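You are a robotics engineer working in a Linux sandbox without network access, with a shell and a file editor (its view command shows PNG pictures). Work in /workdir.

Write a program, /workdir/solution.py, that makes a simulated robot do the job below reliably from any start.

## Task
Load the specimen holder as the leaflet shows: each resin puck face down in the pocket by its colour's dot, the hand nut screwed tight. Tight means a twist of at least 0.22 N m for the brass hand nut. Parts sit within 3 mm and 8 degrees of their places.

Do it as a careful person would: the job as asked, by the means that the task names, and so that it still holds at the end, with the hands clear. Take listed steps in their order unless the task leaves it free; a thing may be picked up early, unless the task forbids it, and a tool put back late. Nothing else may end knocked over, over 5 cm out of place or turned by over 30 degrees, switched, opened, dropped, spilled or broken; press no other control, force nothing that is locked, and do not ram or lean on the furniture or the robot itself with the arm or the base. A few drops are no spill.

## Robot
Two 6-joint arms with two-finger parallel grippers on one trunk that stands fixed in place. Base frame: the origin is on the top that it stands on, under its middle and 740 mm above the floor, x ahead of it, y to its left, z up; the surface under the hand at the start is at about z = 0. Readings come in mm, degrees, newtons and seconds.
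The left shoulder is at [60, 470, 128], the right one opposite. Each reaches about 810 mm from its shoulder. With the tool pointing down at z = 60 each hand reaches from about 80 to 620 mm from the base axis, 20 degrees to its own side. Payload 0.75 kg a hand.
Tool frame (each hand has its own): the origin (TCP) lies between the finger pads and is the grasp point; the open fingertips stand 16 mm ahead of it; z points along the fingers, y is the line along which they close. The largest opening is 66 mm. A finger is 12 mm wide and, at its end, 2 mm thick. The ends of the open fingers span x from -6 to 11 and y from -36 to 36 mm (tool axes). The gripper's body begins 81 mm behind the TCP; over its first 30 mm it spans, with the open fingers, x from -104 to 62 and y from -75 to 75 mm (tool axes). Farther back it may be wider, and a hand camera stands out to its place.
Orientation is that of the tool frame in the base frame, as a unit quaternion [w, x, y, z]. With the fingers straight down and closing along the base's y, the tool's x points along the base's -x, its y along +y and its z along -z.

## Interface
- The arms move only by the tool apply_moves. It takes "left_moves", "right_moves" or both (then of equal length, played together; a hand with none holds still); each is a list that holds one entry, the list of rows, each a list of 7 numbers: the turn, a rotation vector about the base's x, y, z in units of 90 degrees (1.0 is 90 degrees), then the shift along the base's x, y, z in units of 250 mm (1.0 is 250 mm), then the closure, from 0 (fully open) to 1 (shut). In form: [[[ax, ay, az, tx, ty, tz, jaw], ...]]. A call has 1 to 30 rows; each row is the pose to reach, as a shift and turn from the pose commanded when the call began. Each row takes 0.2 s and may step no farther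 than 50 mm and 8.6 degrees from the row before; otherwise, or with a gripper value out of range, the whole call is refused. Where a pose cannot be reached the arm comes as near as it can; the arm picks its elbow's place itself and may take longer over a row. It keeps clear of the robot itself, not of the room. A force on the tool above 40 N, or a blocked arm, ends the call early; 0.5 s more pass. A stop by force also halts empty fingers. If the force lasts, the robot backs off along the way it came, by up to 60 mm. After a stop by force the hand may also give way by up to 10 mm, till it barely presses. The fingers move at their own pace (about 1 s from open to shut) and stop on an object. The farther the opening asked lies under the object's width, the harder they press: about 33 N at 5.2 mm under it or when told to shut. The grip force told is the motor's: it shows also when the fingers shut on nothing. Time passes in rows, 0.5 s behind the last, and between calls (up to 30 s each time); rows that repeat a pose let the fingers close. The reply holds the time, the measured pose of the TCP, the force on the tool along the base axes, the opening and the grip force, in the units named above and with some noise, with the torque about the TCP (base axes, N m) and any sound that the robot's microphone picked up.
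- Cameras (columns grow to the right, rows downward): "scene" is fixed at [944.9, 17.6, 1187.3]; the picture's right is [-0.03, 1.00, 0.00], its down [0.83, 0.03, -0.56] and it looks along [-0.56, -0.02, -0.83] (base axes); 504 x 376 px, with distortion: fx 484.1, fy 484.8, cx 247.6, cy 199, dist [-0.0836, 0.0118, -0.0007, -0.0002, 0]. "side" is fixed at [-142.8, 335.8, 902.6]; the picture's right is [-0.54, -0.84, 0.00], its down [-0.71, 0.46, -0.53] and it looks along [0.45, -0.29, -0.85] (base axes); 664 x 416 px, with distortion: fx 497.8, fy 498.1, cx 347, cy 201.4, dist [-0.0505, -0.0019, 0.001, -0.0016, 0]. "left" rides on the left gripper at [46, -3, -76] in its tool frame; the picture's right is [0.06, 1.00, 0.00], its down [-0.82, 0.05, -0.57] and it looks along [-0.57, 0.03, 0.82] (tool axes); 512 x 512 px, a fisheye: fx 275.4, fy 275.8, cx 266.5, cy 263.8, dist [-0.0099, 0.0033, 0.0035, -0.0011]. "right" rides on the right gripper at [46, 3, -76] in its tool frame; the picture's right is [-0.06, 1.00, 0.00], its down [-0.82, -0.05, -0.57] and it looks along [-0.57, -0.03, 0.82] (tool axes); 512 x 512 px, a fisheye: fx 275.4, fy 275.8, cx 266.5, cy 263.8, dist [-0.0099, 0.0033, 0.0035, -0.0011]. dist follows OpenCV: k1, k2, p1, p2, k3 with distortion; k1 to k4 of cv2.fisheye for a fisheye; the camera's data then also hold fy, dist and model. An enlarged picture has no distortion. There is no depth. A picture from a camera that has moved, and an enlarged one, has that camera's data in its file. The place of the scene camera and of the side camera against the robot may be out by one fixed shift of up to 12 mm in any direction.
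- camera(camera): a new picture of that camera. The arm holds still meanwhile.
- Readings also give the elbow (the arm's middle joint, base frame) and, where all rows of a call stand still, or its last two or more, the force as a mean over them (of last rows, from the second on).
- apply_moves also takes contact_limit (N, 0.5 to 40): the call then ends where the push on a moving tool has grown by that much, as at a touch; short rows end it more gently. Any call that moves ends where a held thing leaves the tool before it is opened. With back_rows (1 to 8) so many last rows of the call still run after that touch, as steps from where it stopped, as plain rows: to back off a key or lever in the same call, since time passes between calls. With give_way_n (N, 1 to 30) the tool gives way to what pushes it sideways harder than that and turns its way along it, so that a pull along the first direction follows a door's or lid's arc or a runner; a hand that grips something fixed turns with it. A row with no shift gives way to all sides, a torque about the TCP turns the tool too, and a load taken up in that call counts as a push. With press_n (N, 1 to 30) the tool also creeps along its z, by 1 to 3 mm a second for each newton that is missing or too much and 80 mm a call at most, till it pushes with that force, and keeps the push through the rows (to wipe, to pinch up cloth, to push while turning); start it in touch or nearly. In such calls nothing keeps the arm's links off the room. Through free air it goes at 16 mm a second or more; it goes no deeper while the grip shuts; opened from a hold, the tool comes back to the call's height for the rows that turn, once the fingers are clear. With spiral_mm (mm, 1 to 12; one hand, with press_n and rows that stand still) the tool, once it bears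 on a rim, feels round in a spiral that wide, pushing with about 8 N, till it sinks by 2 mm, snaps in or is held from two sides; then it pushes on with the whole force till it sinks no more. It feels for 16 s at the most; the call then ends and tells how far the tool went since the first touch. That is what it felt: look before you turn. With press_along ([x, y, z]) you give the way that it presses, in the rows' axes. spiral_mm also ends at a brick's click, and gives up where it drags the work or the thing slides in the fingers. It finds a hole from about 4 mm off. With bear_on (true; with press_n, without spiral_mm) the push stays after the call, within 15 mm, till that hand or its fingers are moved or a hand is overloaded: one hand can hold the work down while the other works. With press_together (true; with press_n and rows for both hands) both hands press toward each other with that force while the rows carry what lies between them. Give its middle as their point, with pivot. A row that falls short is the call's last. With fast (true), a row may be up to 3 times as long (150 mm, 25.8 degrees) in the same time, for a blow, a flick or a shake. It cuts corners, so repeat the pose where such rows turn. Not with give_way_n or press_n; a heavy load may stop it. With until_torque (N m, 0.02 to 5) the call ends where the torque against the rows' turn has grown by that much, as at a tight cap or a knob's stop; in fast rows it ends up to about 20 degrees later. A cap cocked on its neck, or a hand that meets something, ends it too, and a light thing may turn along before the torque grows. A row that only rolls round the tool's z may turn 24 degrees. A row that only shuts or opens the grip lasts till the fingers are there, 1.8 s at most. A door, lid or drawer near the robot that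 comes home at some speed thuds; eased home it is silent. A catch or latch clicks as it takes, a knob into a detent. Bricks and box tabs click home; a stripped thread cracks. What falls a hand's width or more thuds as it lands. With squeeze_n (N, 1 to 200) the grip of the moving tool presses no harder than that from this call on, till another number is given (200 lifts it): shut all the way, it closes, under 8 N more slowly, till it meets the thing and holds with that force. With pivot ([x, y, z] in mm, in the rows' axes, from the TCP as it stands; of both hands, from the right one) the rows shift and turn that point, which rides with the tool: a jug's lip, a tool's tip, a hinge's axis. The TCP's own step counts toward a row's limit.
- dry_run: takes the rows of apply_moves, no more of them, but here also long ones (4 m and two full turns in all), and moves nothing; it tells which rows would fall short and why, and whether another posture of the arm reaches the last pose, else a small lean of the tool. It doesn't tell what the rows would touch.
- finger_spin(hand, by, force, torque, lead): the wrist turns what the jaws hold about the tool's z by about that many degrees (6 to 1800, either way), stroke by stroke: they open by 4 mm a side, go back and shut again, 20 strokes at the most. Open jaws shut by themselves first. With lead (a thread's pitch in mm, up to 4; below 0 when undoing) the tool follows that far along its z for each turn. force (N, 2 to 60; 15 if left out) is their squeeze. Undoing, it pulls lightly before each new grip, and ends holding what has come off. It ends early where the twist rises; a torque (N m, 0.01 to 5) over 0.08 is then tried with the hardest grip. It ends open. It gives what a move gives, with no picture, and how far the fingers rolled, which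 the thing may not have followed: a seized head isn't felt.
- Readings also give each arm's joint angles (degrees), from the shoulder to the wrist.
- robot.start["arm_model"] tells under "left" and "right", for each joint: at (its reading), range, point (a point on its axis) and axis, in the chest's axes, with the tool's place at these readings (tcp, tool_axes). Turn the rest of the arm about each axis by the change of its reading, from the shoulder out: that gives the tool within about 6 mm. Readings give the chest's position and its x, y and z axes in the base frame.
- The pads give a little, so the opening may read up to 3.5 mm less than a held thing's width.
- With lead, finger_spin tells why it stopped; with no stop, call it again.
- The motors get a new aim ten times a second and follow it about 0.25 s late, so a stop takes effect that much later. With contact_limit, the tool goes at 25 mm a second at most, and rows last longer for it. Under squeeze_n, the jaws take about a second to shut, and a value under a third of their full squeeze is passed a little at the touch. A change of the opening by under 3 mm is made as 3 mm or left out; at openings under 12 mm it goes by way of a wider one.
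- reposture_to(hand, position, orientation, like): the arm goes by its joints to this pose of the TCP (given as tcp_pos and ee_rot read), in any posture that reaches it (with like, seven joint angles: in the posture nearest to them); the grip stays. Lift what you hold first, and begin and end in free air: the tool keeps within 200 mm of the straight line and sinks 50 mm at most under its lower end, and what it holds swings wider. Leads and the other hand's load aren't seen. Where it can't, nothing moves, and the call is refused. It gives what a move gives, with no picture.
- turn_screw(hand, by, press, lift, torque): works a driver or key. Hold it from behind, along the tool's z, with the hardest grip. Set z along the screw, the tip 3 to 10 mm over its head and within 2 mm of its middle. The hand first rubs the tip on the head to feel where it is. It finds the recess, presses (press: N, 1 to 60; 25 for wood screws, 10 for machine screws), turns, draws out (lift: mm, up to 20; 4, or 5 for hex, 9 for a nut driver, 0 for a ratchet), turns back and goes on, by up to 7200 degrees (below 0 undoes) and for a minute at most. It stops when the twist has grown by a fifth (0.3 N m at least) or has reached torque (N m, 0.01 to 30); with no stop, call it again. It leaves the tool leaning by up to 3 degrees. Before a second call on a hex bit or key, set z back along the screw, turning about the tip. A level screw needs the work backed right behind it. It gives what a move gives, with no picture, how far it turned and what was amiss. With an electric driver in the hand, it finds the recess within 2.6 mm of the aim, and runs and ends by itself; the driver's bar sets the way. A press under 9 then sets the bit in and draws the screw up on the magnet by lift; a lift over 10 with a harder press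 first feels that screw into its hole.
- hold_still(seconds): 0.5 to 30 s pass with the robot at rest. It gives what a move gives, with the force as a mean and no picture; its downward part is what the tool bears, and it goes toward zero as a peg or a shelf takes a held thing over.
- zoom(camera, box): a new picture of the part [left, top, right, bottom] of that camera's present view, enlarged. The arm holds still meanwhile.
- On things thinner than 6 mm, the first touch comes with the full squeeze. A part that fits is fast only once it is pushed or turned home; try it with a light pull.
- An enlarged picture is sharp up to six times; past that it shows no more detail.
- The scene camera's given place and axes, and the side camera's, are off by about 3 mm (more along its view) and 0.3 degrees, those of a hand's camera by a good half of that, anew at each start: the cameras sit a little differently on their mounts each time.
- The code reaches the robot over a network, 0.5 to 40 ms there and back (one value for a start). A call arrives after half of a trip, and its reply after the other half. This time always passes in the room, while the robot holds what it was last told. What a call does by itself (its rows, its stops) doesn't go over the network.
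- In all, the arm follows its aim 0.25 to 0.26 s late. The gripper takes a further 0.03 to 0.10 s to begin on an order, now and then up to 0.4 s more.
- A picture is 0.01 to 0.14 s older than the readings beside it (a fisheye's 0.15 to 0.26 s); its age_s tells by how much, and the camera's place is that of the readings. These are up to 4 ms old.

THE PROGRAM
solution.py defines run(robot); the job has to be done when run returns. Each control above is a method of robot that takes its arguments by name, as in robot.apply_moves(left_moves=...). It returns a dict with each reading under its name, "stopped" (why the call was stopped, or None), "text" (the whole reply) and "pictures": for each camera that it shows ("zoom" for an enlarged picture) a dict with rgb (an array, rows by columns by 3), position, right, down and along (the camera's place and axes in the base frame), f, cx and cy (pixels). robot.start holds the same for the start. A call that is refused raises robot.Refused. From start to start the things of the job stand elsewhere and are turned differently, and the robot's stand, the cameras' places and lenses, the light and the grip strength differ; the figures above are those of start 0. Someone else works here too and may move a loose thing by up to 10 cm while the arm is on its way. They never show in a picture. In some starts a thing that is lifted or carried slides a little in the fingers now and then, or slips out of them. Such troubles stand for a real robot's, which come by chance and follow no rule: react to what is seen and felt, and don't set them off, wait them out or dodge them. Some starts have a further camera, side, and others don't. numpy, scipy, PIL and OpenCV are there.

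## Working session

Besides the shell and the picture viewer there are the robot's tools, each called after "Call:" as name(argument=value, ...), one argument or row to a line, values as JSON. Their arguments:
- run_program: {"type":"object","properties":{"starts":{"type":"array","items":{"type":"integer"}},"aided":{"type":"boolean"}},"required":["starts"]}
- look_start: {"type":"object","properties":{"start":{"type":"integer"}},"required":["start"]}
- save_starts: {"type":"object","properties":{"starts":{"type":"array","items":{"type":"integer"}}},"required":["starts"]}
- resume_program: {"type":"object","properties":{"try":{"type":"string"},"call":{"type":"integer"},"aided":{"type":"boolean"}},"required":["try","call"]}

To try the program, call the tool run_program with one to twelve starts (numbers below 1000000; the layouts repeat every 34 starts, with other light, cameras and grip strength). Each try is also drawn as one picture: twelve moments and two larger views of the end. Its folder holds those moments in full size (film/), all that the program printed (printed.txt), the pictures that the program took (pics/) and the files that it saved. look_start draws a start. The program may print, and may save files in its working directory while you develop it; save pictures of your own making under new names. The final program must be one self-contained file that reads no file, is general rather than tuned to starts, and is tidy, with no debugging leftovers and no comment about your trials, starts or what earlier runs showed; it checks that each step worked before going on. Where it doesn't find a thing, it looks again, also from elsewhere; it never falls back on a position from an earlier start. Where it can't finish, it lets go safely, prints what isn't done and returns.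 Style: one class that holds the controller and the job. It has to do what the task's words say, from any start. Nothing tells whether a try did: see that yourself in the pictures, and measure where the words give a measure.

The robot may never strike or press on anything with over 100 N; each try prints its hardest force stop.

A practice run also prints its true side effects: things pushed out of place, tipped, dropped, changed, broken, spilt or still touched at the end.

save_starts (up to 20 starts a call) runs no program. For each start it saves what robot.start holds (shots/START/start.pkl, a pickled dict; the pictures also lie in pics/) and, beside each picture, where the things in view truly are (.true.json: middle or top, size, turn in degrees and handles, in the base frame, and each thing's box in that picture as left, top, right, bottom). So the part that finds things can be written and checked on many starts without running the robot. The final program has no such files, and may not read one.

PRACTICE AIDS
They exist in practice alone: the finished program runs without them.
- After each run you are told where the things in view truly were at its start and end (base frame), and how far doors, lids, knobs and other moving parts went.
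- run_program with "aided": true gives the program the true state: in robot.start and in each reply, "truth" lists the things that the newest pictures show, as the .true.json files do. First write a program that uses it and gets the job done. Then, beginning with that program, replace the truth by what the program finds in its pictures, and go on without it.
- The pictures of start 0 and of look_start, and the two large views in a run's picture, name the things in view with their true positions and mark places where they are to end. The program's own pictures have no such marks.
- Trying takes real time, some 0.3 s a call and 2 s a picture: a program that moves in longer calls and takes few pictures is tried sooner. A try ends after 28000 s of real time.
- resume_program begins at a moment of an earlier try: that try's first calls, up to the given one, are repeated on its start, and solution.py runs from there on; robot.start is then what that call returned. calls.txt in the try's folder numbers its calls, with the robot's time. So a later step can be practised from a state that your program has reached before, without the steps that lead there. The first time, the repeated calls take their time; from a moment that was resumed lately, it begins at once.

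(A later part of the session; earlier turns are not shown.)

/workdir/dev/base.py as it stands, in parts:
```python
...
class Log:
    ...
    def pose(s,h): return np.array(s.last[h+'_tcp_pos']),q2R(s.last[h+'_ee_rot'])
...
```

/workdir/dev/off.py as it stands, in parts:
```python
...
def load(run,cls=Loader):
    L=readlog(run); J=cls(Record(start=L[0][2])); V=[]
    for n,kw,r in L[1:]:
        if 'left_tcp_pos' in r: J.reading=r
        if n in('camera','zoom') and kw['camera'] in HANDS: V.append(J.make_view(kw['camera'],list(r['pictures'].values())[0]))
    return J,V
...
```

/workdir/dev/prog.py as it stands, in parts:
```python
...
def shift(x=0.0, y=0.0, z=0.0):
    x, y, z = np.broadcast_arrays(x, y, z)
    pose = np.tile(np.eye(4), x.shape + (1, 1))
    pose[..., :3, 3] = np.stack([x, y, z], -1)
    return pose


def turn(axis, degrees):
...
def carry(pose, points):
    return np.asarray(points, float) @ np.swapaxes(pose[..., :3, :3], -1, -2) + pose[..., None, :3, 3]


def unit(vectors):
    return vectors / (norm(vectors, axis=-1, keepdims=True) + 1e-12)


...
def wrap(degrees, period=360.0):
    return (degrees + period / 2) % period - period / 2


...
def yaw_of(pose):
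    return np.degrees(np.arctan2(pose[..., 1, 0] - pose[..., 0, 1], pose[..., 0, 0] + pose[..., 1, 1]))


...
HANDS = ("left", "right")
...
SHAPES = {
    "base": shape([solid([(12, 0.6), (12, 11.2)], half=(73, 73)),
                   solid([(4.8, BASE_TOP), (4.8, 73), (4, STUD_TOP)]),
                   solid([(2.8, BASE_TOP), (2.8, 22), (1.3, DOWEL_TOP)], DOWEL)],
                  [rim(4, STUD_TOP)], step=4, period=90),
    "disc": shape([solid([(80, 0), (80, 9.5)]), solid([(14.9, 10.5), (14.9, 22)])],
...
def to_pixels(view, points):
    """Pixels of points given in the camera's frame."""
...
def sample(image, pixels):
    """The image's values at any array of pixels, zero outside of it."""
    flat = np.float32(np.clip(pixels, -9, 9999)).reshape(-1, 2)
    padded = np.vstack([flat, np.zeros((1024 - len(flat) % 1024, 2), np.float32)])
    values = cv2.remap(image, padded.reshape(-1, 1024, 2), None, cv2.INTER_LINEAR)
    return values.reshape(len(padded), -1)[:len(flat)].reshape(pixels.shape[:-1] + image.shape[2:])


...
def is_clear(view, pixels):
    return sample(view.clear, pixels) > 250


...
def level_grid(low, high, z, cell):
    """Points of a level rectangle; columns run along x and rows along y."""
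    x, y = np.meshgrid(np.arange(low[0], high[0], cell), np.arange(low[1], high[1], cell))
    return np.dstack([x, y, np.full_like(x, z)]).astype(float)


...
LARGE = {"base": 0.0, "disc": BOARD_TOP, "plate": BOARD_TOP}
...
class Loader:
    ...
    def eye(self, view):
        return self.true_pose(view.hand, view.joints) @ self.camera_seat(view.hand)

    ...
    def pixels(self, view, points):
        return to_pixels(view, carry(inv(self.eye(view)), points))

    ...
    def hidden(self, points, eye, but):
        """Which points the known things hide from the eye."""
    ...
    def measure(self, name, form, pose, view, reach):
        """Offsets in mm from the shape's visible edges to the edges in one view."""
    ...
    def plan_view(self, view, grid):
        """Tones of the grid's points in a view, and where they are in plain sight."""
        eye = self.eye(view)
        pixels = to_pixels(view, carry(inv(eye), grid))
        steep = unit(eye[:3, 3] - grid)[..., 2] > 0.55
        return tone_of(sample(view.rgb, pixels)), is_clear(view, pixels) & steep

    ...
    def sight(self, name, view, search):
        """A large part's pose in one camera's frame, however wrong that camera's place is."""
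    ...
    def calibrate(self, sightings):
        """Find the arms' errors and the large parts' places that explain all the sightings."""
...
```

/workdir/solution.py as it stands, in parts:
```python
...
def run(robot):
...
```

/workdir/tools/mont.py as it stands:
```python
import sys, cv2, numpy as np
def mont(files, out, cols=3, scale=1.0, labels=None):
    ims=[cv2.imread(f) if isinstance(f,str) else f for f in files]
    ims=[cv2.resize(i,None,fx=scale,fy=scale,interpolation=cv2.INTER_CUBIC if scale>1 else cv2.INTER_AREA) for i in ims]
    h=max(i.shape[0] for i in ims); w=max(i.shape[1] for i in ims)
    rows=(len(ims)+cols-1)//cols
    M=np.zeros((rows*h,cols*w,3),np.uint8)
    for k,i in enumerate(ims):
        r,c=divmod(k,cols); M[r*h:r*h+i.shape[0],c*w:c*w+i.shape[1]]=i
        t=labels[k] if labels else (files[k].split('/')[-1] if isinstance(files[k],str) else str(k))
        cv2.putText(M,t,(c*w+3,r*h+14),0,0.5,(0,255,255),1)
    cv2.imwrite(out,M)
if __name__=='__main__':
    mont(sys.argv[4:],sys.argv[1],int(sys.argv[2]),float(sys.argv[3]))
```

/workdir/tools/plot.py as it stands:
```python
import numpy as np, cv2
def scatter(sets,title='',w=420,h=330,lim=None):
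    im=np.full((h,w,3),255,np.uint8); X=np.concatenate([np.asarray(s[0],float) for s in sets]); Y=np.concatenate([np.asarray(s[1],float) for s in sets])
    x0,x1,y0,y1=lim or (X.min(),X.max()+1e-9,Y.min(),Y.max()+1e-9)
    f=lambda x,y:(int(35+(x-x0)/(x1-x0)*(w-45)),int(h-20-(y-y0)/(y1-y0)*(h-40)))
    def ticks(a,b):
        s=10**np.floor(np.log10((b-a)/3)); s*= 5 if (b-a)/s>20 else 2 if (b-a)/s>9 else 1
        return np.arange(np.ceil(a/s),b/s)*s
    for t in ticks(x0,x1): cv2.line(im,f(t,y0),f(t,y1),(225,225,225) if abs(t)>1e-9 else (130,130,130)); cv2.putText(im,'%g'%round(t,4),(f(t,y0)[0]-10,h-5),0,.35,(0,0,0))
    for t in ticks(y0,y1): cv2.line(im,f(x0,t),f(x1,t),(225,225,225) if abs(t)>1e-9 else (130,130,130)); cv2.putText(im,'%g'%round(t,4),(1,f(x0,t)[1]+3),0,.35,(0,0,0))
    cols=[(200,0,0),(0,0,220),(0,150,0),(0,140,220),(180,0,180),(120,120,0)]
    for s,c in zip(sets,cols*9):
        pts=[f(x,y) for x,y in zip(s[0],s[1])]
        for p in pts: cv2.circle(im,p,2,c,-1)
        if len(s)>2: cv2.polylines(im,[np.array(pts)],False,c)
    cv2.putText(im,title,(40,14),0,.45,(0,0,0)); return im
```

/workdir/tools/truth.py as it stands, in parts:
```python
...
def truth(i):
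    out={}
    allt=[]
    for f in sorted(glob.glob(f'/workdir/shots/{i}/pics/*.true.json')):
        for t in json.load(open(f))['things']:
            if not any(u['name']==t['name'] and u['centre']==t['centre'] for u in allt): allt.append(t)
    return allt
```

View /workdir/v/a.png

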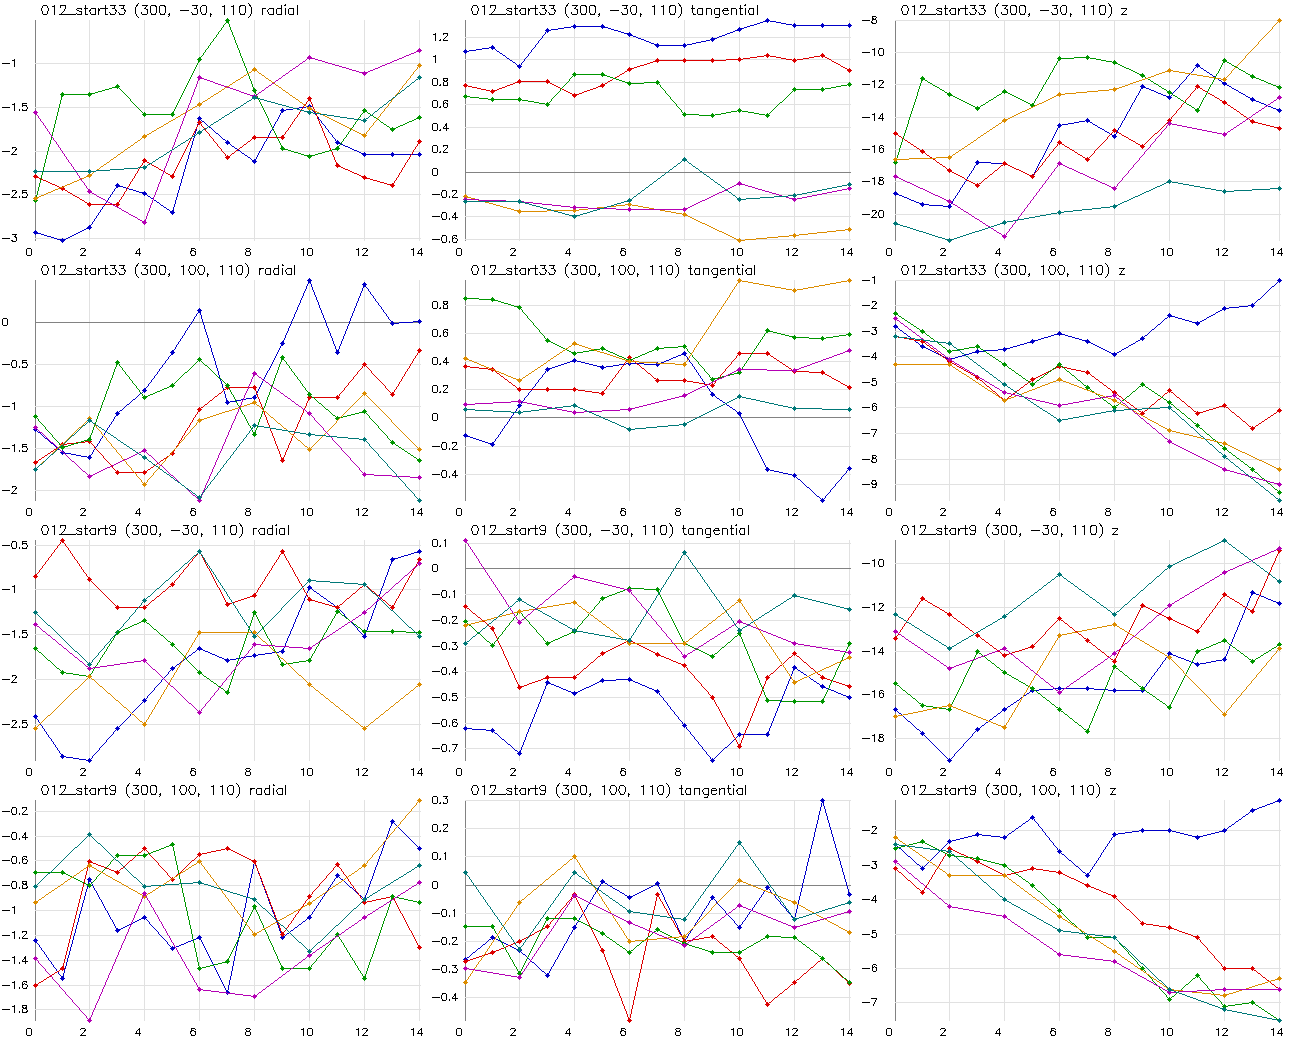

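```bash
cd /workdir
python3 dev/t1.py 010_start29 010_start1
```

```text
010_start29 bd|d|d|bd|b|d||d|p|p|p|bp|b|p||p| 17 t 10.7 0.6
  left [-0.26 -0.41  0.29 -0.41  0.    1.51 -0.09  0.23  1.03 -0.02 -0.12 -0.08  0.37  0.01  0.19]
  right [-0.48 -0.1   0.09 -0.52  2.32 -2.    1.24 -0.41  2.23 -0.01  0.15  0.08  0.62 -0.06 -0.1 ]
   base [-4.02 -2.85  0.05] 0.0 n 5 mean [-0.48 -0.05  0.18 -0.13 -0.01  0.01] sd [1.21 0.15 0.51 0.11 0.05 0.08]
   disc [-1.83 -2.95 -0.06] 0.0 n 6 mean [ 0.24 -0.19  0.54 -0.07 -0.15  0.01] sd [0.4  0.6  0.37 0.32 0.2  0.08]
   plate [-4.56 -2.37 -0.04] -0.8 n 6 mean [-0.05 -0.07  0.32 -0.19 -0.16 -0.07] sd [0.73 0.26 0.34 0.14 0.2  0.16]
010_start1 bd|d|d|bd|b|d|d|d|bp|p|p|bp|b|p||p| 19 t 10.8 0.7
  left [-1.32 -0.47  0.01  2.89 -0.49 -2.56 -0.73  0.45 -2.43  0.1  -0.03 -0.02  0.23  0.03  0.42]
  right [-1.86 -0.04  0.18  3.92  1.45 -0.21  2.57 -0.48 -1.86  0.04  0.07  0.01  0.37 -0.09 -0.42]
   base [-1.96  0.59  0.03] -0.5 n 6 mean [-0.05 -0.03  0.05 -0.04 -0.03 -0.04] sd [0.45 0.46 0.32 0.1  0.24 0.16]
   disc [-0.7   0.25 -0.02] -0.9 n 7 mean [-0.08 -0.03  0.33  0.19  0.23  0.01] sd [0.28 0.26 0.43 0.22 0.12 0.04]
   plate [-3.85  0.25 -0.04] -0.9 n 6 mean [ 0.02 -0.04  0.19  0.   -0.05  0.01] sd [0.35 0.27 0.36 0.26 0.2  0.12]
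```

View /workdir/v/a.png

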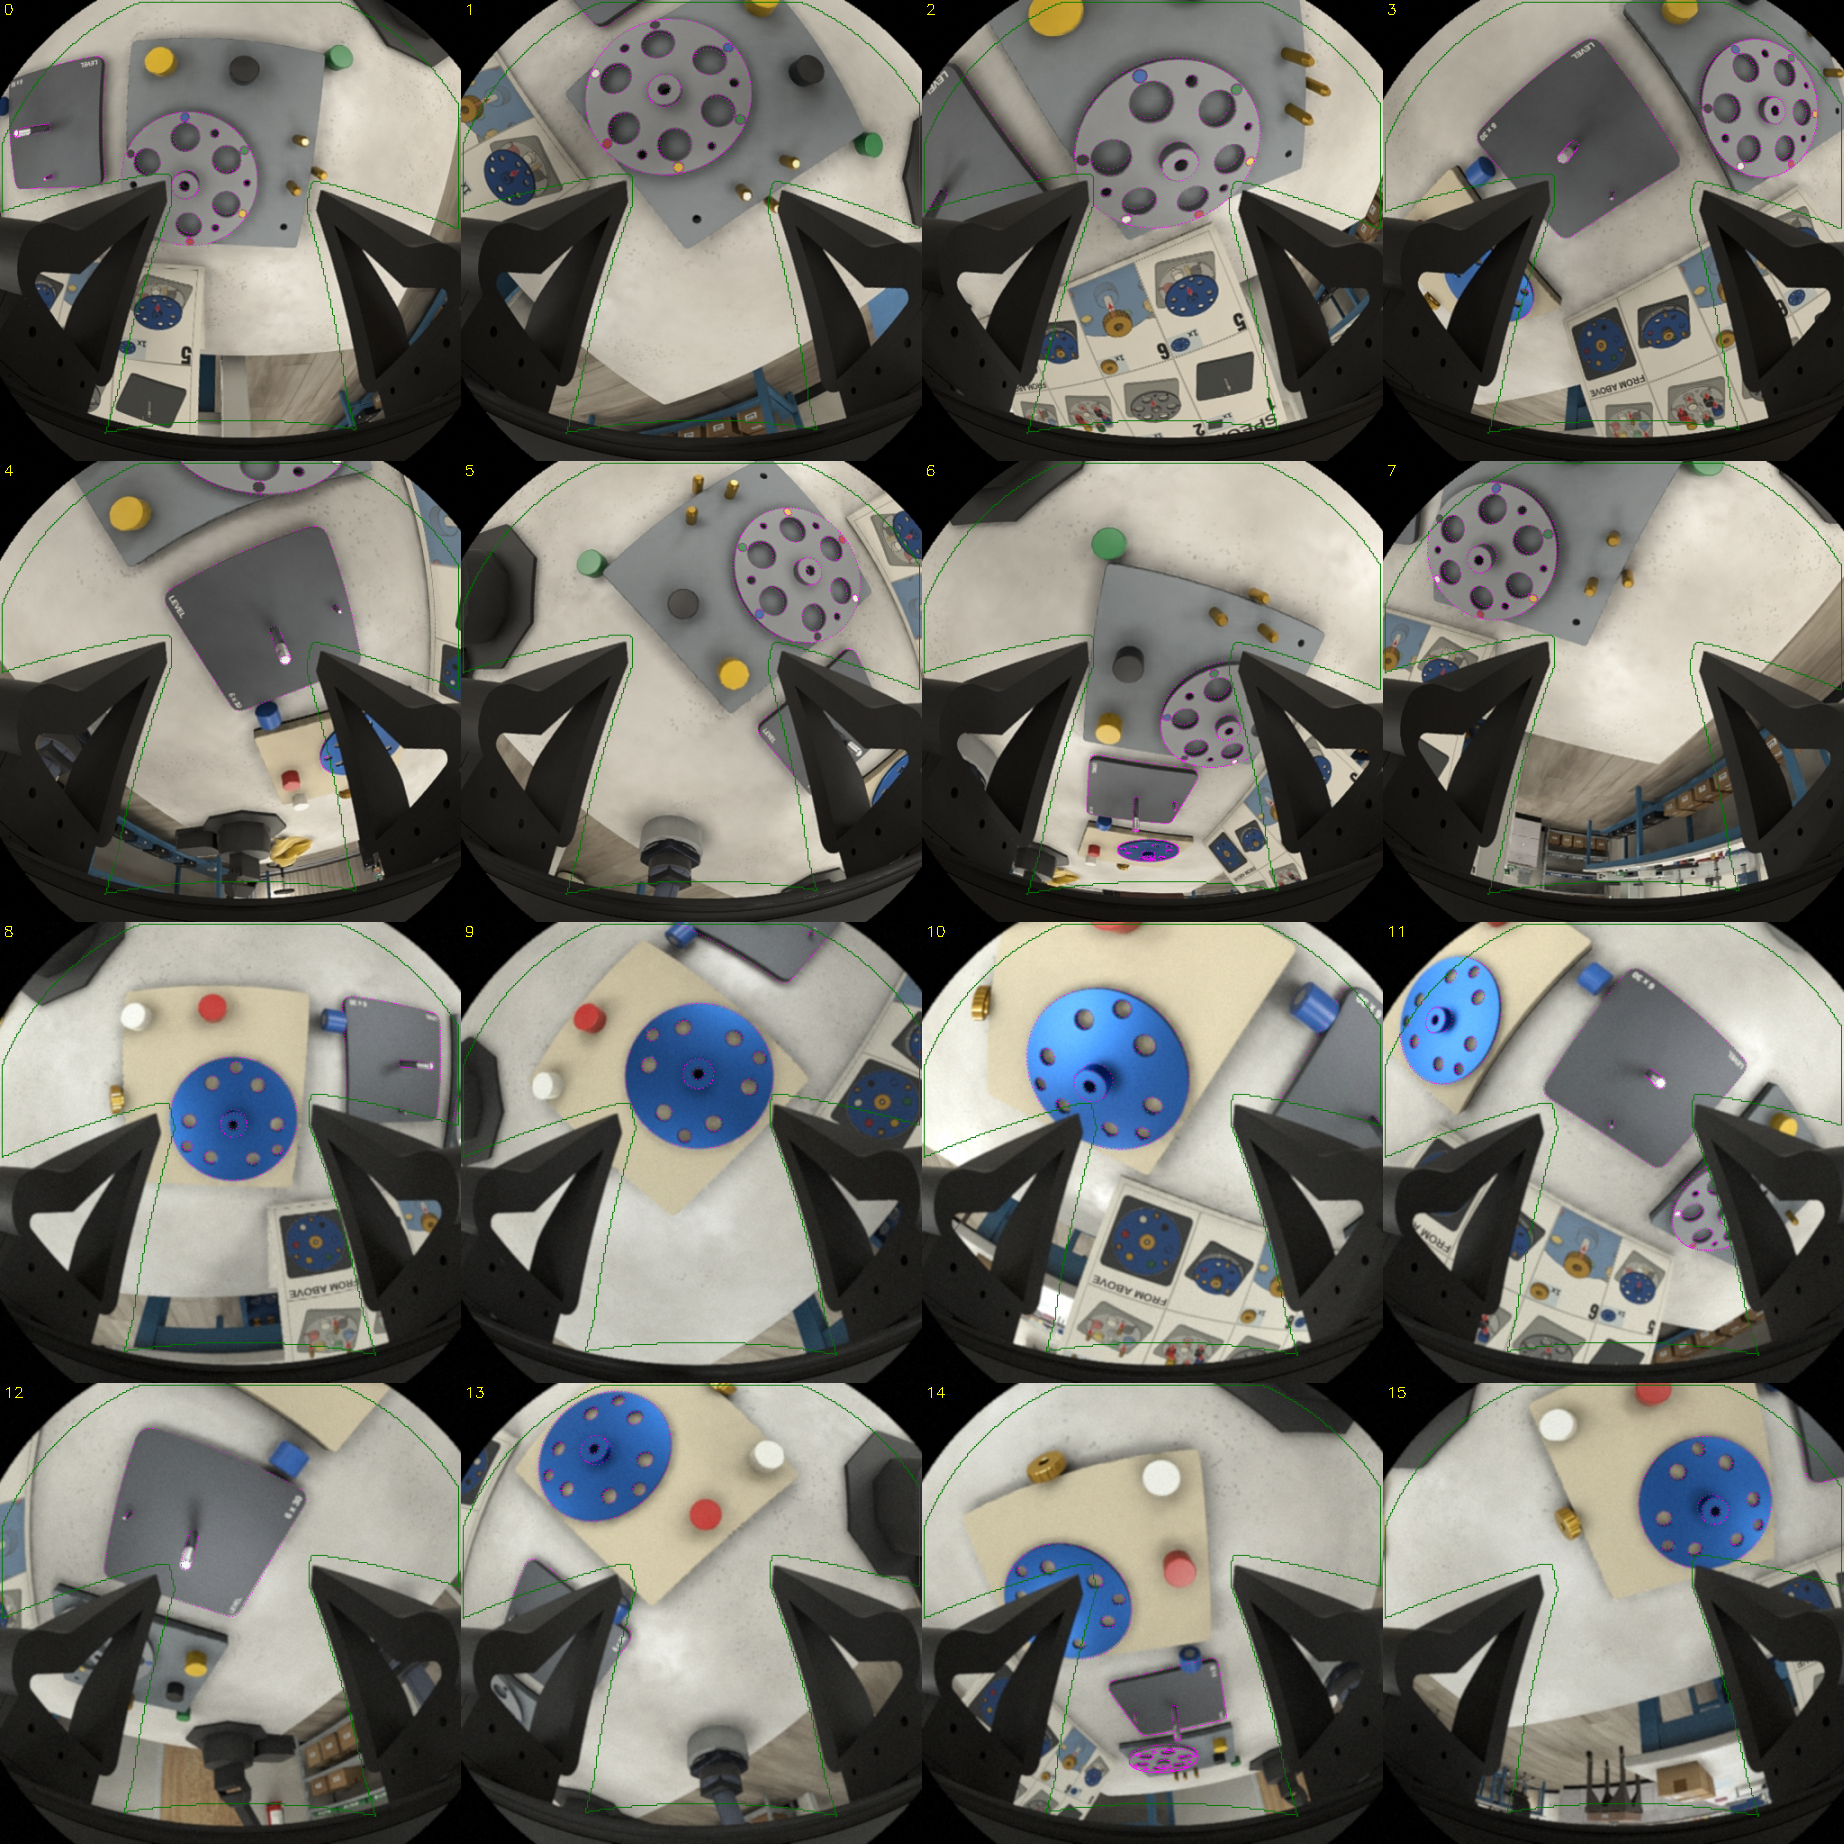

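```bash
cd /workdir; cat tools/build.py tools/truth.py; cat > dev/t7.py <<'E'
from off import *
NAMES={'base':'levelling plate','disc':'silver pocket disc','plate':'blue pressure plate'}
def prep(run):
    J,V=load(run); V=[v for v in V if v.focal[0]<700]; S=[]
    for v in V:
        new=[s for n in LARGE for s in [J.sight(n,v,True)] if s]; S+=new
        if new: J.calibrate(S)
    T={t['name']:t for t in truth(int(run.split('start')[1])%34)}
    for n in LARGE:
        th=J.things[n]; yaws=np.arange(0,360,th.form.period); sc=[]
        for y in yaws:
            ms=[J.measure(n,th.form,th.pose@turn('z',y),v,1.5) for v in V if unit(J.eye(v)[:3,3]-th.pose[:3,3])[2]>.5]
            sc.append(sum((m.trust*(abs(m.offsets)<1.8*m.noise)-.5).sum() for m in ms if m))
        sc=np.array(sc); th.pose=th.pose@turn('z',yaws[sc.argmax()])
        print(run,n,sc-sc.max(),'%.0f'%wrap(yaw_of(th.pose)-T[NAMES[n]]['yaw']))
    S=[s for v in V for n in LARGE for s in [J.sight(n,v,False)] if s]; J.calibrate(S)
    J.robot=None; J.reading={k:v for k,v in J.reading.items() if k!='pictures'}
    pickle.dump((J.things,J.arms,J.reading,V),open(f'/workdir/v/{run}.pkl','wb'))
for r in sys.argv[1:]: prep(r)
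E
(python3 dev/t7.py 010_start{1,4,5,6,9,10} > v/o1.txt &  python3 dev/t7.py 010_start{11,19,22,29,31,33} > v/o2.txt; wait); cat v/o1.txt v/o2.txt
```

```text
import glob
open('/workdir/dev/prog.py','w').write(''.join(open(f).read() for f in sorted(glob.glob('/workdir/src/*.py'))))
import json,glob
def truth(i):
    out={}
    allt=[]
    for f in sorted(glob.glob(f'/workdir/shots/{i}/pics/*.true.json')):
        for t in json.load(open(f))['things']:
            if not any(u['name']==t['name'] and u['centre']==t['centre'] for u in allt): allt.append(t)
    return allt
010_start1 base [-43.27 -52.05 -50.76   0.  ] -0
010_start1 disc [   0.   -265.69  -70.37 -257.51  -65.36 -260.25] -1
010_start1 plate [   0.   -159.69   -1.09 -149.16   -5.59 -147.93] 119
010_start4 base [-56.19 -51.37 -58.66   0.  ] -0
010_start4 disc [ -65.4  -243.33  -61.15 -247.84    0.   -241.23] -1
010_start4 plate [  -7.11 -195.52   -3.77 -192.59    0.   -196.32] -0
010_start5 base [-55.19   0.   -41.99 -47.14] -1
010_start5 disc [ -69.5  -248.55  -64.44 -233.58    0.   -236.33] -0
010_start5 plate [  -4.41 -181.55    0.   -177.6    -4.82 -178.72] -120
010_start6 base [-33.86 -34.03   0.   -41.1 ] 1
010_start6 disc [ -42.36 -196.26  -47.32 -199.28    0.   -197.15] 1
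010_start6 plate [  -4.92 -152.14   -7.42 -162.59    0.   -157.27] 0
010_start9 base [  0.   -44.97 -44.73 -44.3 ] 0
010_start9 disc [   0.   -227.81  -57.42 -239.48  -62.4  -237.43] -0
010_start9 plate [  -2.09 -169.88    0.   -170.97   -2.32 -171.5 ] -120
010_start10 base [-50.47 -47.57 -41.34   0.  ] 1
010_start10 disc [ -62.97 -186.06  -43.36 -192.38    0.   -184.05] 0
010_start10 plate [  -2.09 -166.59   -7.06 -165.2     0.   -174.82] 1
010_start11 base [-50.75 -50.07   0.   -49.61] -1
010_start11 disc [ -50.82 -217.26  -66.34 -211.71    0.   -199.39] -0
010_start11 plate [  -5.39 -215.35   -0.29 -211.05    0.   -210.94] -0
010_start19 base [-82.04 -80.02 -69.42   0.  ] -0
010_start19 disc [ -65.07 -241.86  -60.81 -234.71    0.   -239.94] 0
010_start19 plate [   0.   -184.98   -6.15 -170.28   -5.67 -178.67] 120
010_start22 base [-41.78 -35.02   0.   -46.96] -0
010_start22 disc [   0.   -224.04  -55.37 -235.43  -51.16 -216.54] -0
010_start22 plate [-204.51    0.   -192.05   -8.76 -201.48   -7.34] 120
010_start29 base [-41.77 -46.   -34.1    0.  ] 0
010_start29 disc [-227.99  -69.97 -232.9     0.   -242.58  -49.05] 0
010_start29 plate [   0.   -186.27   -2.7  -179.23  -12.99 -184.91] 119
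010_start31 base [-49.35 -46.88   0.   -53.45] 1
010_start31 disc [ -58.45 -228.52  -62.13 -223.08    0.   -222.63] 1
010_start31 plate [  -4.1  -178.07    0.   -170.51   -2.65 -169.82] -119
010_start33 base [-27.54 -18.36   0.   -29.16] -3
010_start33 disc [ -55.11 -248.29  -66.26 -224.02    0.   -231.44] -4
010_start33 plate [  -0.81 -191.04    0.   -185.92   -2.5  -186.17] -122
```

```bash
cd /workdir; cat >> dev/off.py <<'E'
def cached(run,cls=Loader):
    things,arms,reading,V=pickle.load(open(f'/workdir/v/{run}.pkl','rb'))
    J=cls.__new__(cls); J.things,J.arms,J.reading=things,arms,reading
    for t in J.things.values(): t.form=SHAPES[t.kind]
    return J,V
RUNS=[f'010_start{i}' for i in (1,4,5,6,9,10,11,19,22,29,31)]
def true_small(J,run):
    T=truth(int(run.split('start')[1])%34); D={t['name']:t for t in T}
    off=np.mean([J.things[n].pose[:2,3]-D[k]['centre'][:2] for n,k in (('base','levelling plate'),('disc','silver pocket disc'),('plate','blue pressure plate'))],0)
    out=[]
    for t in T:
        k=t['name'].split()[0] if 'puck' in t['name'] else 'pin' if 'pin' in t['name'] else 'nut' if 'nut' in t['name'] else None
        if k: out.append((k,np.array(t['centre'],float)+[*off,0],t.get('tilt',0)))
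    return out
E
cat > dev/t8.py <<'E'
from off import *
from plot import scatter
C={}; tiles={}
for run in RUNS:
    J,V=cached(run); W={}
    g=level_grid((120,-480),(480,480),0,12).reshape(-1,3)
    for h in HANDS:
        s=[]
        for v in V:
            if v.hand==h:
                t,ok=J.plan_view(v,g); s.append(t[ok])
        s=np.vstack(s); W[h]=np.median(s[s[:,0]>np.percentile(s[:,0],50)],0)
    print(run,W['left'],W['right'])
    for k,c,tilt in true_small(J,run):
        for v in V:
            t,ok=J.plan_view(v,c+np.array([[x,y,0] for x in(-3,0,3) for y in(-3,0,3)])*(1 if k=='pin' else 2))
            if ok.all() and not J.hidden(c[None],J.eye(v)[:3,3],None)[0]: C.setdefault(k,[]).append(t.mean(0)-W[v.hand])
    for k,c in (('table',None),):
        pass
    for k,n,p in (('base','base',(30,30,12)),('plate','plate',(30,0,6)),('disc','disc',(26,0,10))):
        for v in V:
            t,ok=J.plan_view(v,carry(J.things[n].pose,[p]))
            if ok.all(): C.setdefault(k,[]).append(t.mean(0)-W[v.hand])
for k,v in C.items(): v=np.array(v); print(k,len(v),'med',np.median(v,0),'p5',np.percentile(v,5,0),'p95',np.percentile(v,95,0))
ks=['blue','red','green','yellow','pin','nut']
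cv2.imwrite('/workdir/v/a.png',np.hstack([scatter([(np.array(C[k])[:,1],np.array(C[k])[:,2]) for k in ks],'RG vs YB',600,600),scatter([(np.array(C[k])[:,0],np.array(C[k])[:,2]) for k in ks],'L vs YB',600,600)]))
E
python3 dev/t8.py
```

```text
010_start1 [5.32 0.03 0.08] [5.39 0.01 0.05]
010_start4 [5.29 0.04 0.07] [5.31 0.   0.02]
010_start5 [5.6  0.02 0.05] [5.46 0.04 0.07]
010_start6 [5.25 0.03 0.02] [ 5.26 -0.02 -0.03]
010_start9 [5.27 0.04 0.06] [5.3  0.   0.03]
010_start10 [5.42 0.04 0.12] [5.45 0.06 0.14]
010_start11 [ 5.4  -0.01 -0.01] [ 5.39 -0.   -0.  ]
010_start19 [5.33 0.06 0.09] [5.5  0.07 0.12]
010_start22 [ 5.36  0.   -0.01] [ 5.36 -0.05 -0.05]
010_start29 [5.47 0.03 0.07] [5.41 0.05 0.09]
010_start31 [5.12 0.01 0.  ] [5.44 0.03 0.02]
pin 171 med [-0.72  0.13  0.48] p5 [-0.92  0.05  0.19] p95 [-0.21  0.19  0.63]
red 48 med [-0.56  0.81  0.43] p5 [-0.65  0.47  0.23] p95 [-0.26  0.87  0.46]
yellow 72 med [-0.31  0.15  0.83] p5 [-0.55  0.07  0.58] p95 [-0.23  0.16  0.98]
green 47 med [-0.54 -0.44  0.06] p5 [-0.78 -0.56  0.03] p95 [-0.17 -0.2   0.09]
blue 71 med [-0.48 -0.31 -0.57] p5 [-0.83 -0.4  -0.68] p95 [-0.32 -0.21 -0.44]
black 49 med [-0.96 -0.01 -0.03] p5 [-1.18 -0.02 -0.04] p95 [-0.73  0.03 -0.  ]
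white 54 med [ 0.16 -0.02 -0.01] p5 [ 0.06 -0.07 -0.11] p95 [ 0.23 -0.    0.01]
nut 38 med [-0.7   0.19  0.7 ] p5 [-0.93  0.05  0.45] p95 [-0.25  0.24  0.83]
base 79 med [-0.58 -0.04 -0.08] p5 [-0.73 -0.06 -0.1 ] p95 [-0.37 -0.03 -0.06]
plate 71 med [-0.67 -0.55 -0.78] p5 [-0.82 -0.59 -0.81] p95 [-0.16 -0.49 -0.63]
disc 77 med [-0.25 -0.03 -0.06] p5 [-0.37 -0.04 -0.07] p95 [-0.15  0.03 -0.03]
```

View /workdir/v/a.png

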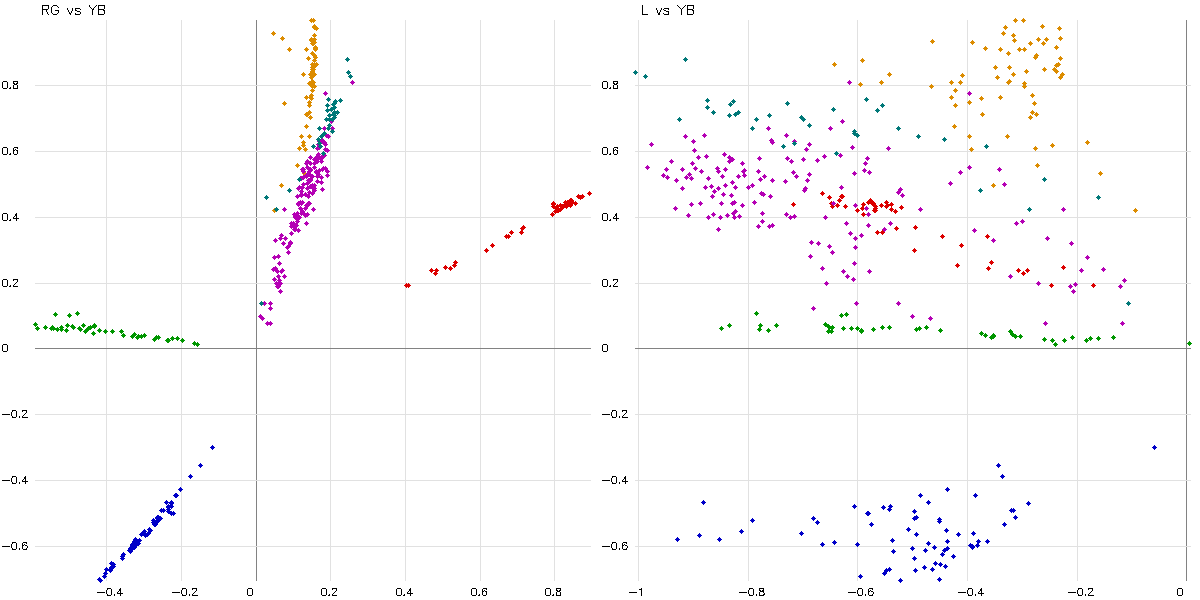

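```bash
cd /workdir; cat > dev/t9.py <<'E'
from off import *
rows=[]
for run,kinds in (('010_start29',('white','green','black','pin')),('010_start22',('white','black','nut')),('010_start11',('white','yellow','red','blue','green','black')),('010_start10',('white','yellow','red','blue','green','black')),('010_start4',('white','yellow','red','blue','green','black')),('010_start5',('white','yellow','red','blue','green','black')),('010_start31',('white','yellow','red','blue','green','black','nut')),('010_start19',('nut','white'))):
    J,V=cached(run)
    for k,c,tilt in true_small(J,run):
        if k in kinds and (tilt>10 or (run=='010_start22')):
            row=[]
            for v in V:
                p=J.pixels(v,[c])
                if is_clear(v,p)[0] and unit(J.eye(v)[:3,3]-c)[2]>.5:
                    r=275*35/norm(J.eye(v)[:3,3]-c); g=p[0]+np.stack(np.meshgrid(*[np.linspace(-r,r,150)]*2),-1); row.append(sample(v.rgb,g)[...,::-1])
            im=np.hstack((row+[np.zeros((150,150,3),np.uint8)]*9)[:9]).copy(); cv2.putText(im,f'{run[9:]} {k} {tilt}',(3,14),0,.5,(255,0,255)); rows.append(im)
cv2.imwrite('/workdir/v/a.png',np.vstack(rows))
E
python3 dev/t9.py
```

```text
(no output)
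```

View /workdir/v/a.png

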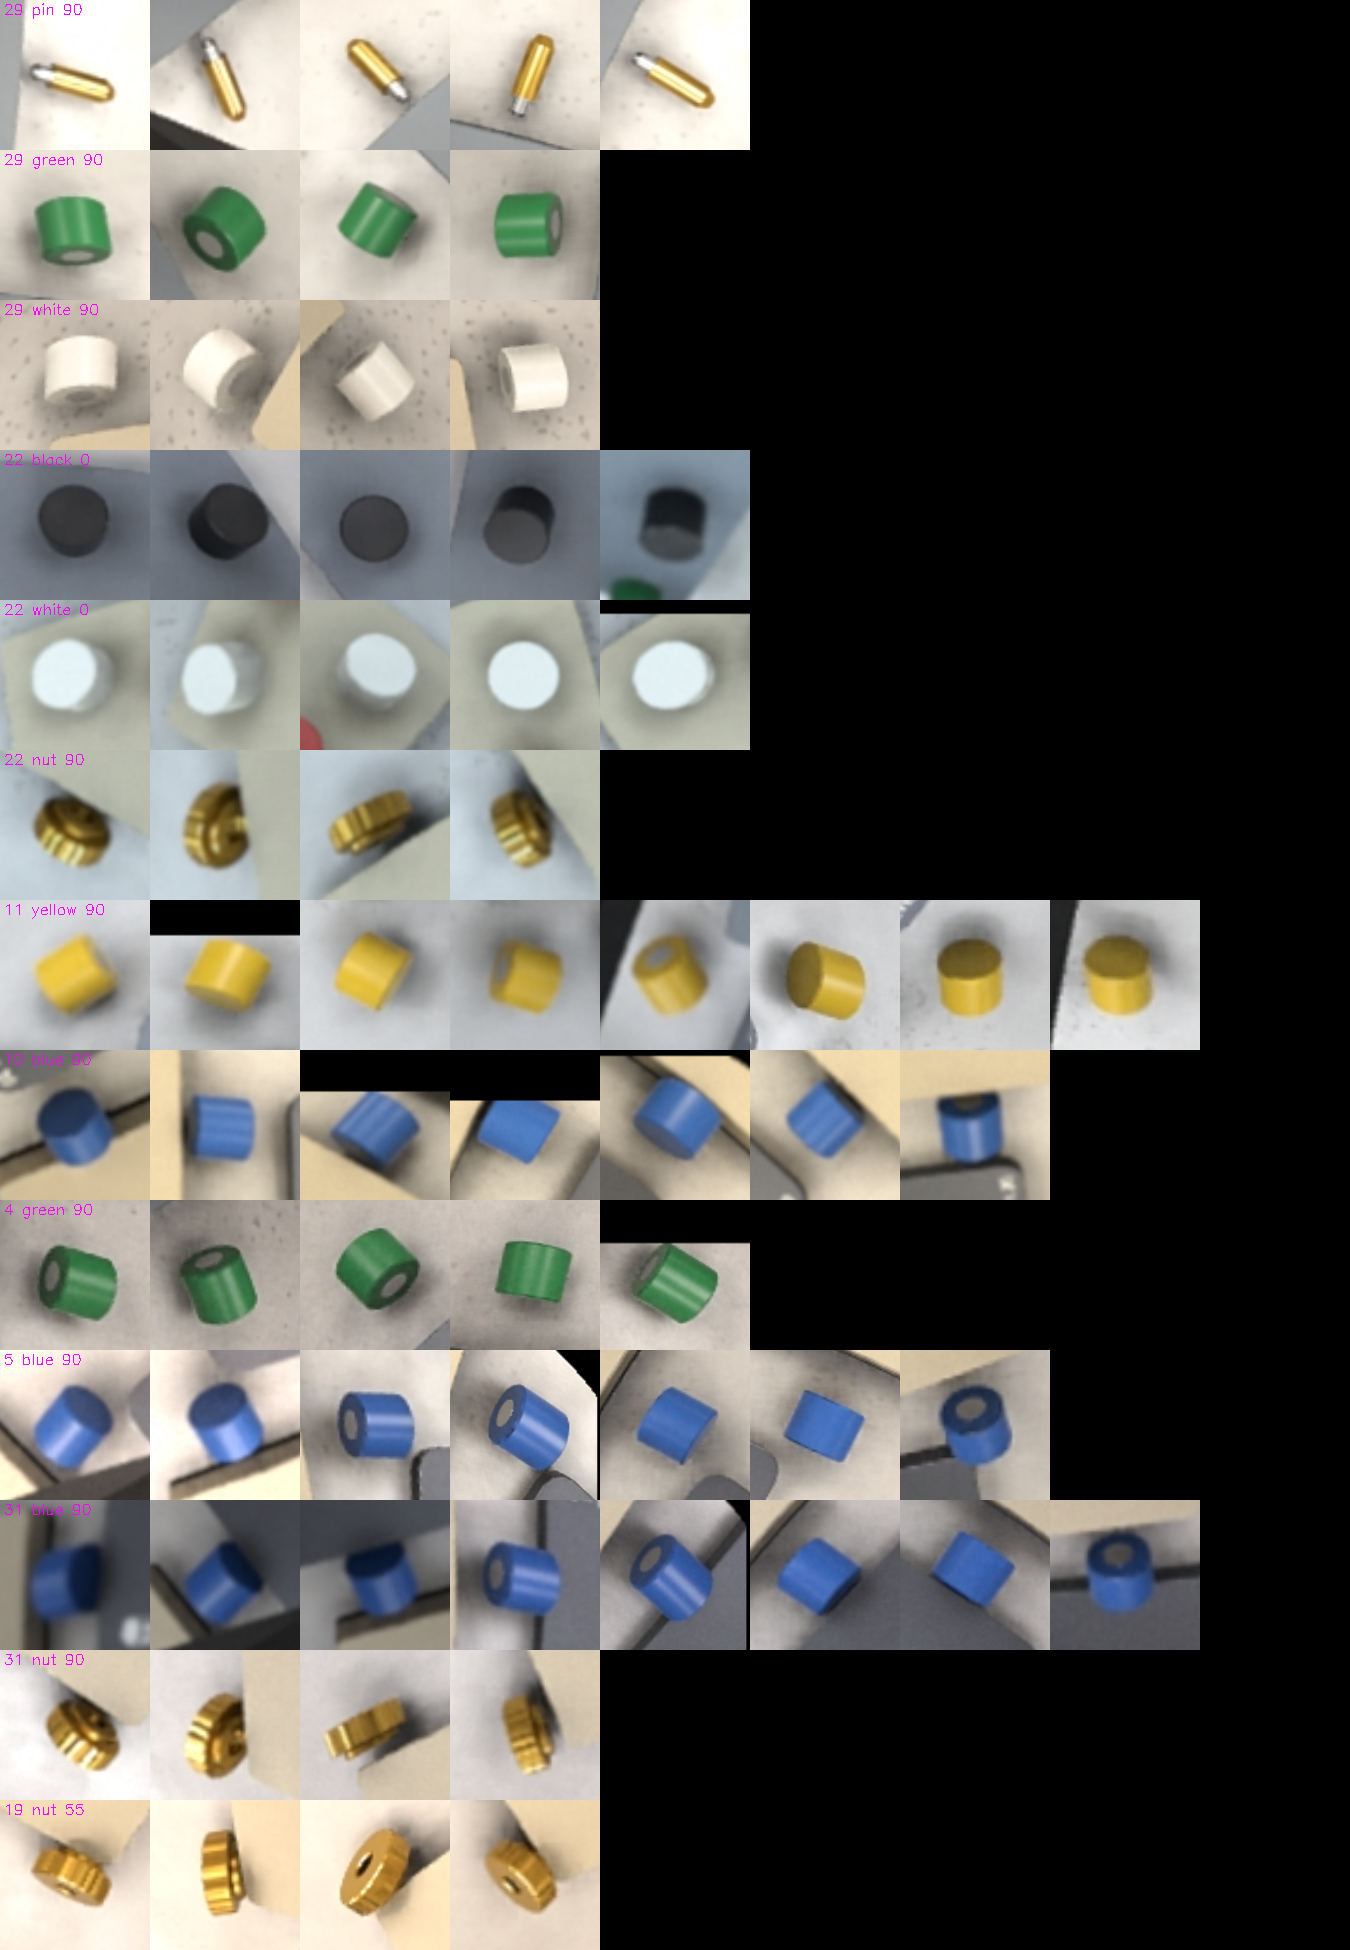

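```bash
cd /workdir; python3 - <<'E'
import sys; sys.path.insert(0,'tools')
from truth import truth
for i in (0,1,4,5,6,9,10,11,19,22,29,31,33):
    print(i,[t for t in truth(i) if 'leaflet' in t['name']])
E
cat > dev/t9.py <<'E'
from off import *
rows=[]
J,V=cached('010_start5')
T=[t for t in truth(5) if 'leaflet' in t['name']][0]
for slope in (35,38,41,44):
    P=shift(*T['centre'])@turn('z',T['yaw']+90)@turn('y',slope-90)
    g=carry(P,level_grid((-190,-260),(190,260),0,1.5)); s=0;n=0
    for v in V:
        p=J.pixels(v,g); ok=is_clear(v,p); s=s+sample(v.rgb,p)*ok[...,None].astype(float); n=n+ok
    rows.append(np.uint8(s/np.maximum(n,1)[...,None]).transpose(1,0,2)[::-1,::-1,::-1])
cv2.imwrite('/workdir/v/a.png',np.hstack(rows))
E
python3 dev/t9.py
```

```text
0 [{'name': 'specimen holder leaflet', 'centre': [592.0, -14.0, 133.0], 'size': [420.0, 193.0, 265.0], 'yaw': -88.0, 'tilt': 0, 'foot_top_z': [0.0, 265.0], 'box': [34, 273, 311, 498]}]
1 [{'name': 'specimen holder leaflet', 'centre': [600.0, 4.0, 133.0], 'size': [420.0, 193.0, 265.0], 'yaw': -90.0, 'tilt': 0, 'foot_top_z': [0.0, 265.0], 'box': [-40, 210, 229, 484]}]
4 [{'name': 'specimen holder leaflet', 'centre': [590.0, -10.0, 133.0], 'size': [420.0, 193.0, 265.0], 'yaw': -90.0, 'tilt': 0, 'foot_top_z': [0.0, 265.0], 'box': [-4, 219, 249, 500]}]
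5 [{'name': 'specimen holder leaflet', 'centre': [594.0, -16.0, 133.0], 'size': [420.0, 193.0, 265.0], 'yaw': -91.0, 'tilt': 0, 'foot_top_z': [0.0, 265.0], 'box': [5, 235, 249, 509]}]
6 [{'name': 'specimen holder leaflet', 'centre': [587.0, 1.0, 133.0], 'size': [420.0, 193.0, 265.0], 'yaw': -92.0, 'tilt': 0, 'foot_top_z': [0.0, 265.0], 'box': [0, 220, 253, 514]}]
9 [{'name': 'specimen holder leaflet', 'centre': [587.0, -19.0, 133.0], 'size': [420.0, 193.0, 265.0], 'yaw': -92.0, 'tilt': 0, 'foot_top_z': [0.0, 265.0], 'box': [-5, 224, 250, 500]}]
10 [{'name': 'specimen holder leaflet', 'centre': [581.0, -128.0, 133.0], 'size': [420.0, 193.0, 265.0], 'yaw': -88.0, 'tilt': 0, 'foot_top_z': [0.0, 265.0], 'box': [25, 241, 222, 464]}]
11 [{'name': 'specimen holder leaflet', 'centre': [595.0, -135.0, 133.0], 'size': [420.0, 193.0, 265.0], 'yaw': -89.0, 'tilt': 0, 'foot_top_z': [0.0, 265.0], 'box': [17, 269, 212, 493]}]
19 [{'name': 'specimen holder leaflet', 'centre': [598.0, 32.0, 133.0], 'size': [420.0, 193.0, 265.0], 'yaw': -90.0, 'tilt': 0, 'foot_top_z': [0.0, 265.0], 'box': [43, 264, 329, 473]}]
22 [{'name': 'specimen holder leaflet', 'centre': [590.0, -10.0, 133.0], 'size': [420.0, 193.0, 265.0], 'yaw': -90.0, 'tilt': 0, 'foot_top_z': [0.0, 265.0], 'box': [22, 269, 299, 501]}]
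29 [{'name': 'specimen holder leaflet', 'centre': [589.0, 37.0, 133.0], 'size': [420.0, 193.0, 265.0], 'yaw': -90.0, 'tilt': 0, 'foot_top_z': [0.0, 265.0], 'box': [18, 253, 273, 502]}]
31 [{'name': 'specimen holder leaflet', 'centre': [590.0, -10.0, 133.0], 'size': [420.0, 193.0, 265.0], 'yaw': -90.0, 'tilt': 0, 'foot_top_z': [0.0, 265.0], 'box': [33, 266, 263, 474]}]
33 [{'name': 'specimen holder leaflet', 'centre': [583.0, 117.0, 133.0], 'size': [420.0, 193.0, 265.0], 'yaw': -89.0, 'tilt': 0, 'foot_top_z': [0.0, 265.0], 'box': [61, 259, 379, 475]}]
```

View /workdir/v/a.png

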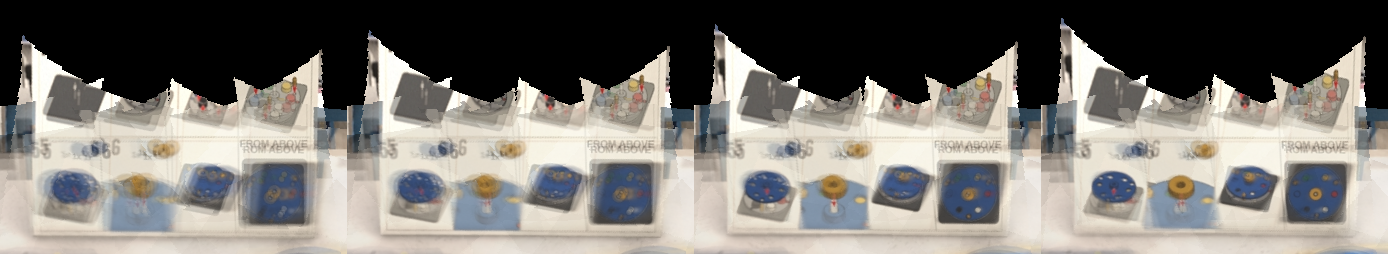

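```bash
cd /workdir; cat > dev/t9.py <<'E'
from off import *
from scipy.optimize import minimize
rows=[]
for run in RUNS[:6]:
    J,V=cached(run)
    T=[t for t in truth(int(run[9:])) if 'leaflet' in t['name']][0]
    E=[(v,inv(J.eye(v)),np.log(cv2.GaussianBlur(np.float32(v.rgb).mean(2),(0,0),1.5)+25)) for v in V]
    def plane(a): return shift(a[0],T['centre'][1],0)@turn('z',a[1])@turn('y',a[2]-90)
    def cost(a):
        g=carry(plane(a),level_grid((20,-190),(220,190),0,4)); S=[];O=[]
        for v,e,im in E:
            p=to_pixels(v,carry(e,g)); O.append(is_clear(v,p)); S.append(sample(im,p))
        S=np.array(S);O=np.array(O); n=O.sum(0); m=(S*O).sum(0)/np.maximum(n,1)
        return (abs(S-m)*O)[:,n>1].sum()/(n[n>1]-1).sum()
    r=min((minimize(cost,[x,0,28],method='Nelder-Mead',options=dict(initial_simplex=np.array([x,0,28])+np.vstack([np.zeros(3),np.diag([8,2,3])]),xatol=.2)) for x in (480,500)),key=lambda r:r.fun)
    print(run,r.x,r.fun,T['centre'],T['yaw'])
    g=carry(plane(r.x),level_grid((-30,-260),(330,260),0,1.5)); s=0;n=0
    for v in V:
        p=J.pixels(v,g); ok=is_clear(v,p); s=s+sample(v.rgb,p)*ok[...,None].astype(float); n=n+ok
    rows.append(np.uint8(s/np.maximum(n,1)[...,None]).transpose(1,0,2)[::-1,::-1,::-1])
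mont(rows,'/workdir/v/a.png',3,1)
E
python3 dev/t9.py
```

```text
010_start1 [498.65  -0.57  30.02] 0.07401557923840335 [600.0, 4.0, 133.0] -90.0
010_start4 [485.99  -0.44  29.79] 0.057522528392986466 [590.0, -10.0, 133.0] -90.0
010_start5 [487.37  -1.57  31.36] 0.11427102764559424 [594.0, -16.0, 133.0] -91.0
010_start6 [490.95  -1.03  30.19] 0.06082539491787314 [587.0, 1.0, 133.0] -92.0
010_start9 [484.03  -1.48  30.17] 0.066407740683151 [587.0, -19.0, 133.0] -92.0
010_start10 [483.41   2.78  30.  ] 0.07572153574043172 [581.0, -128.0, 133.0] -88.0
```

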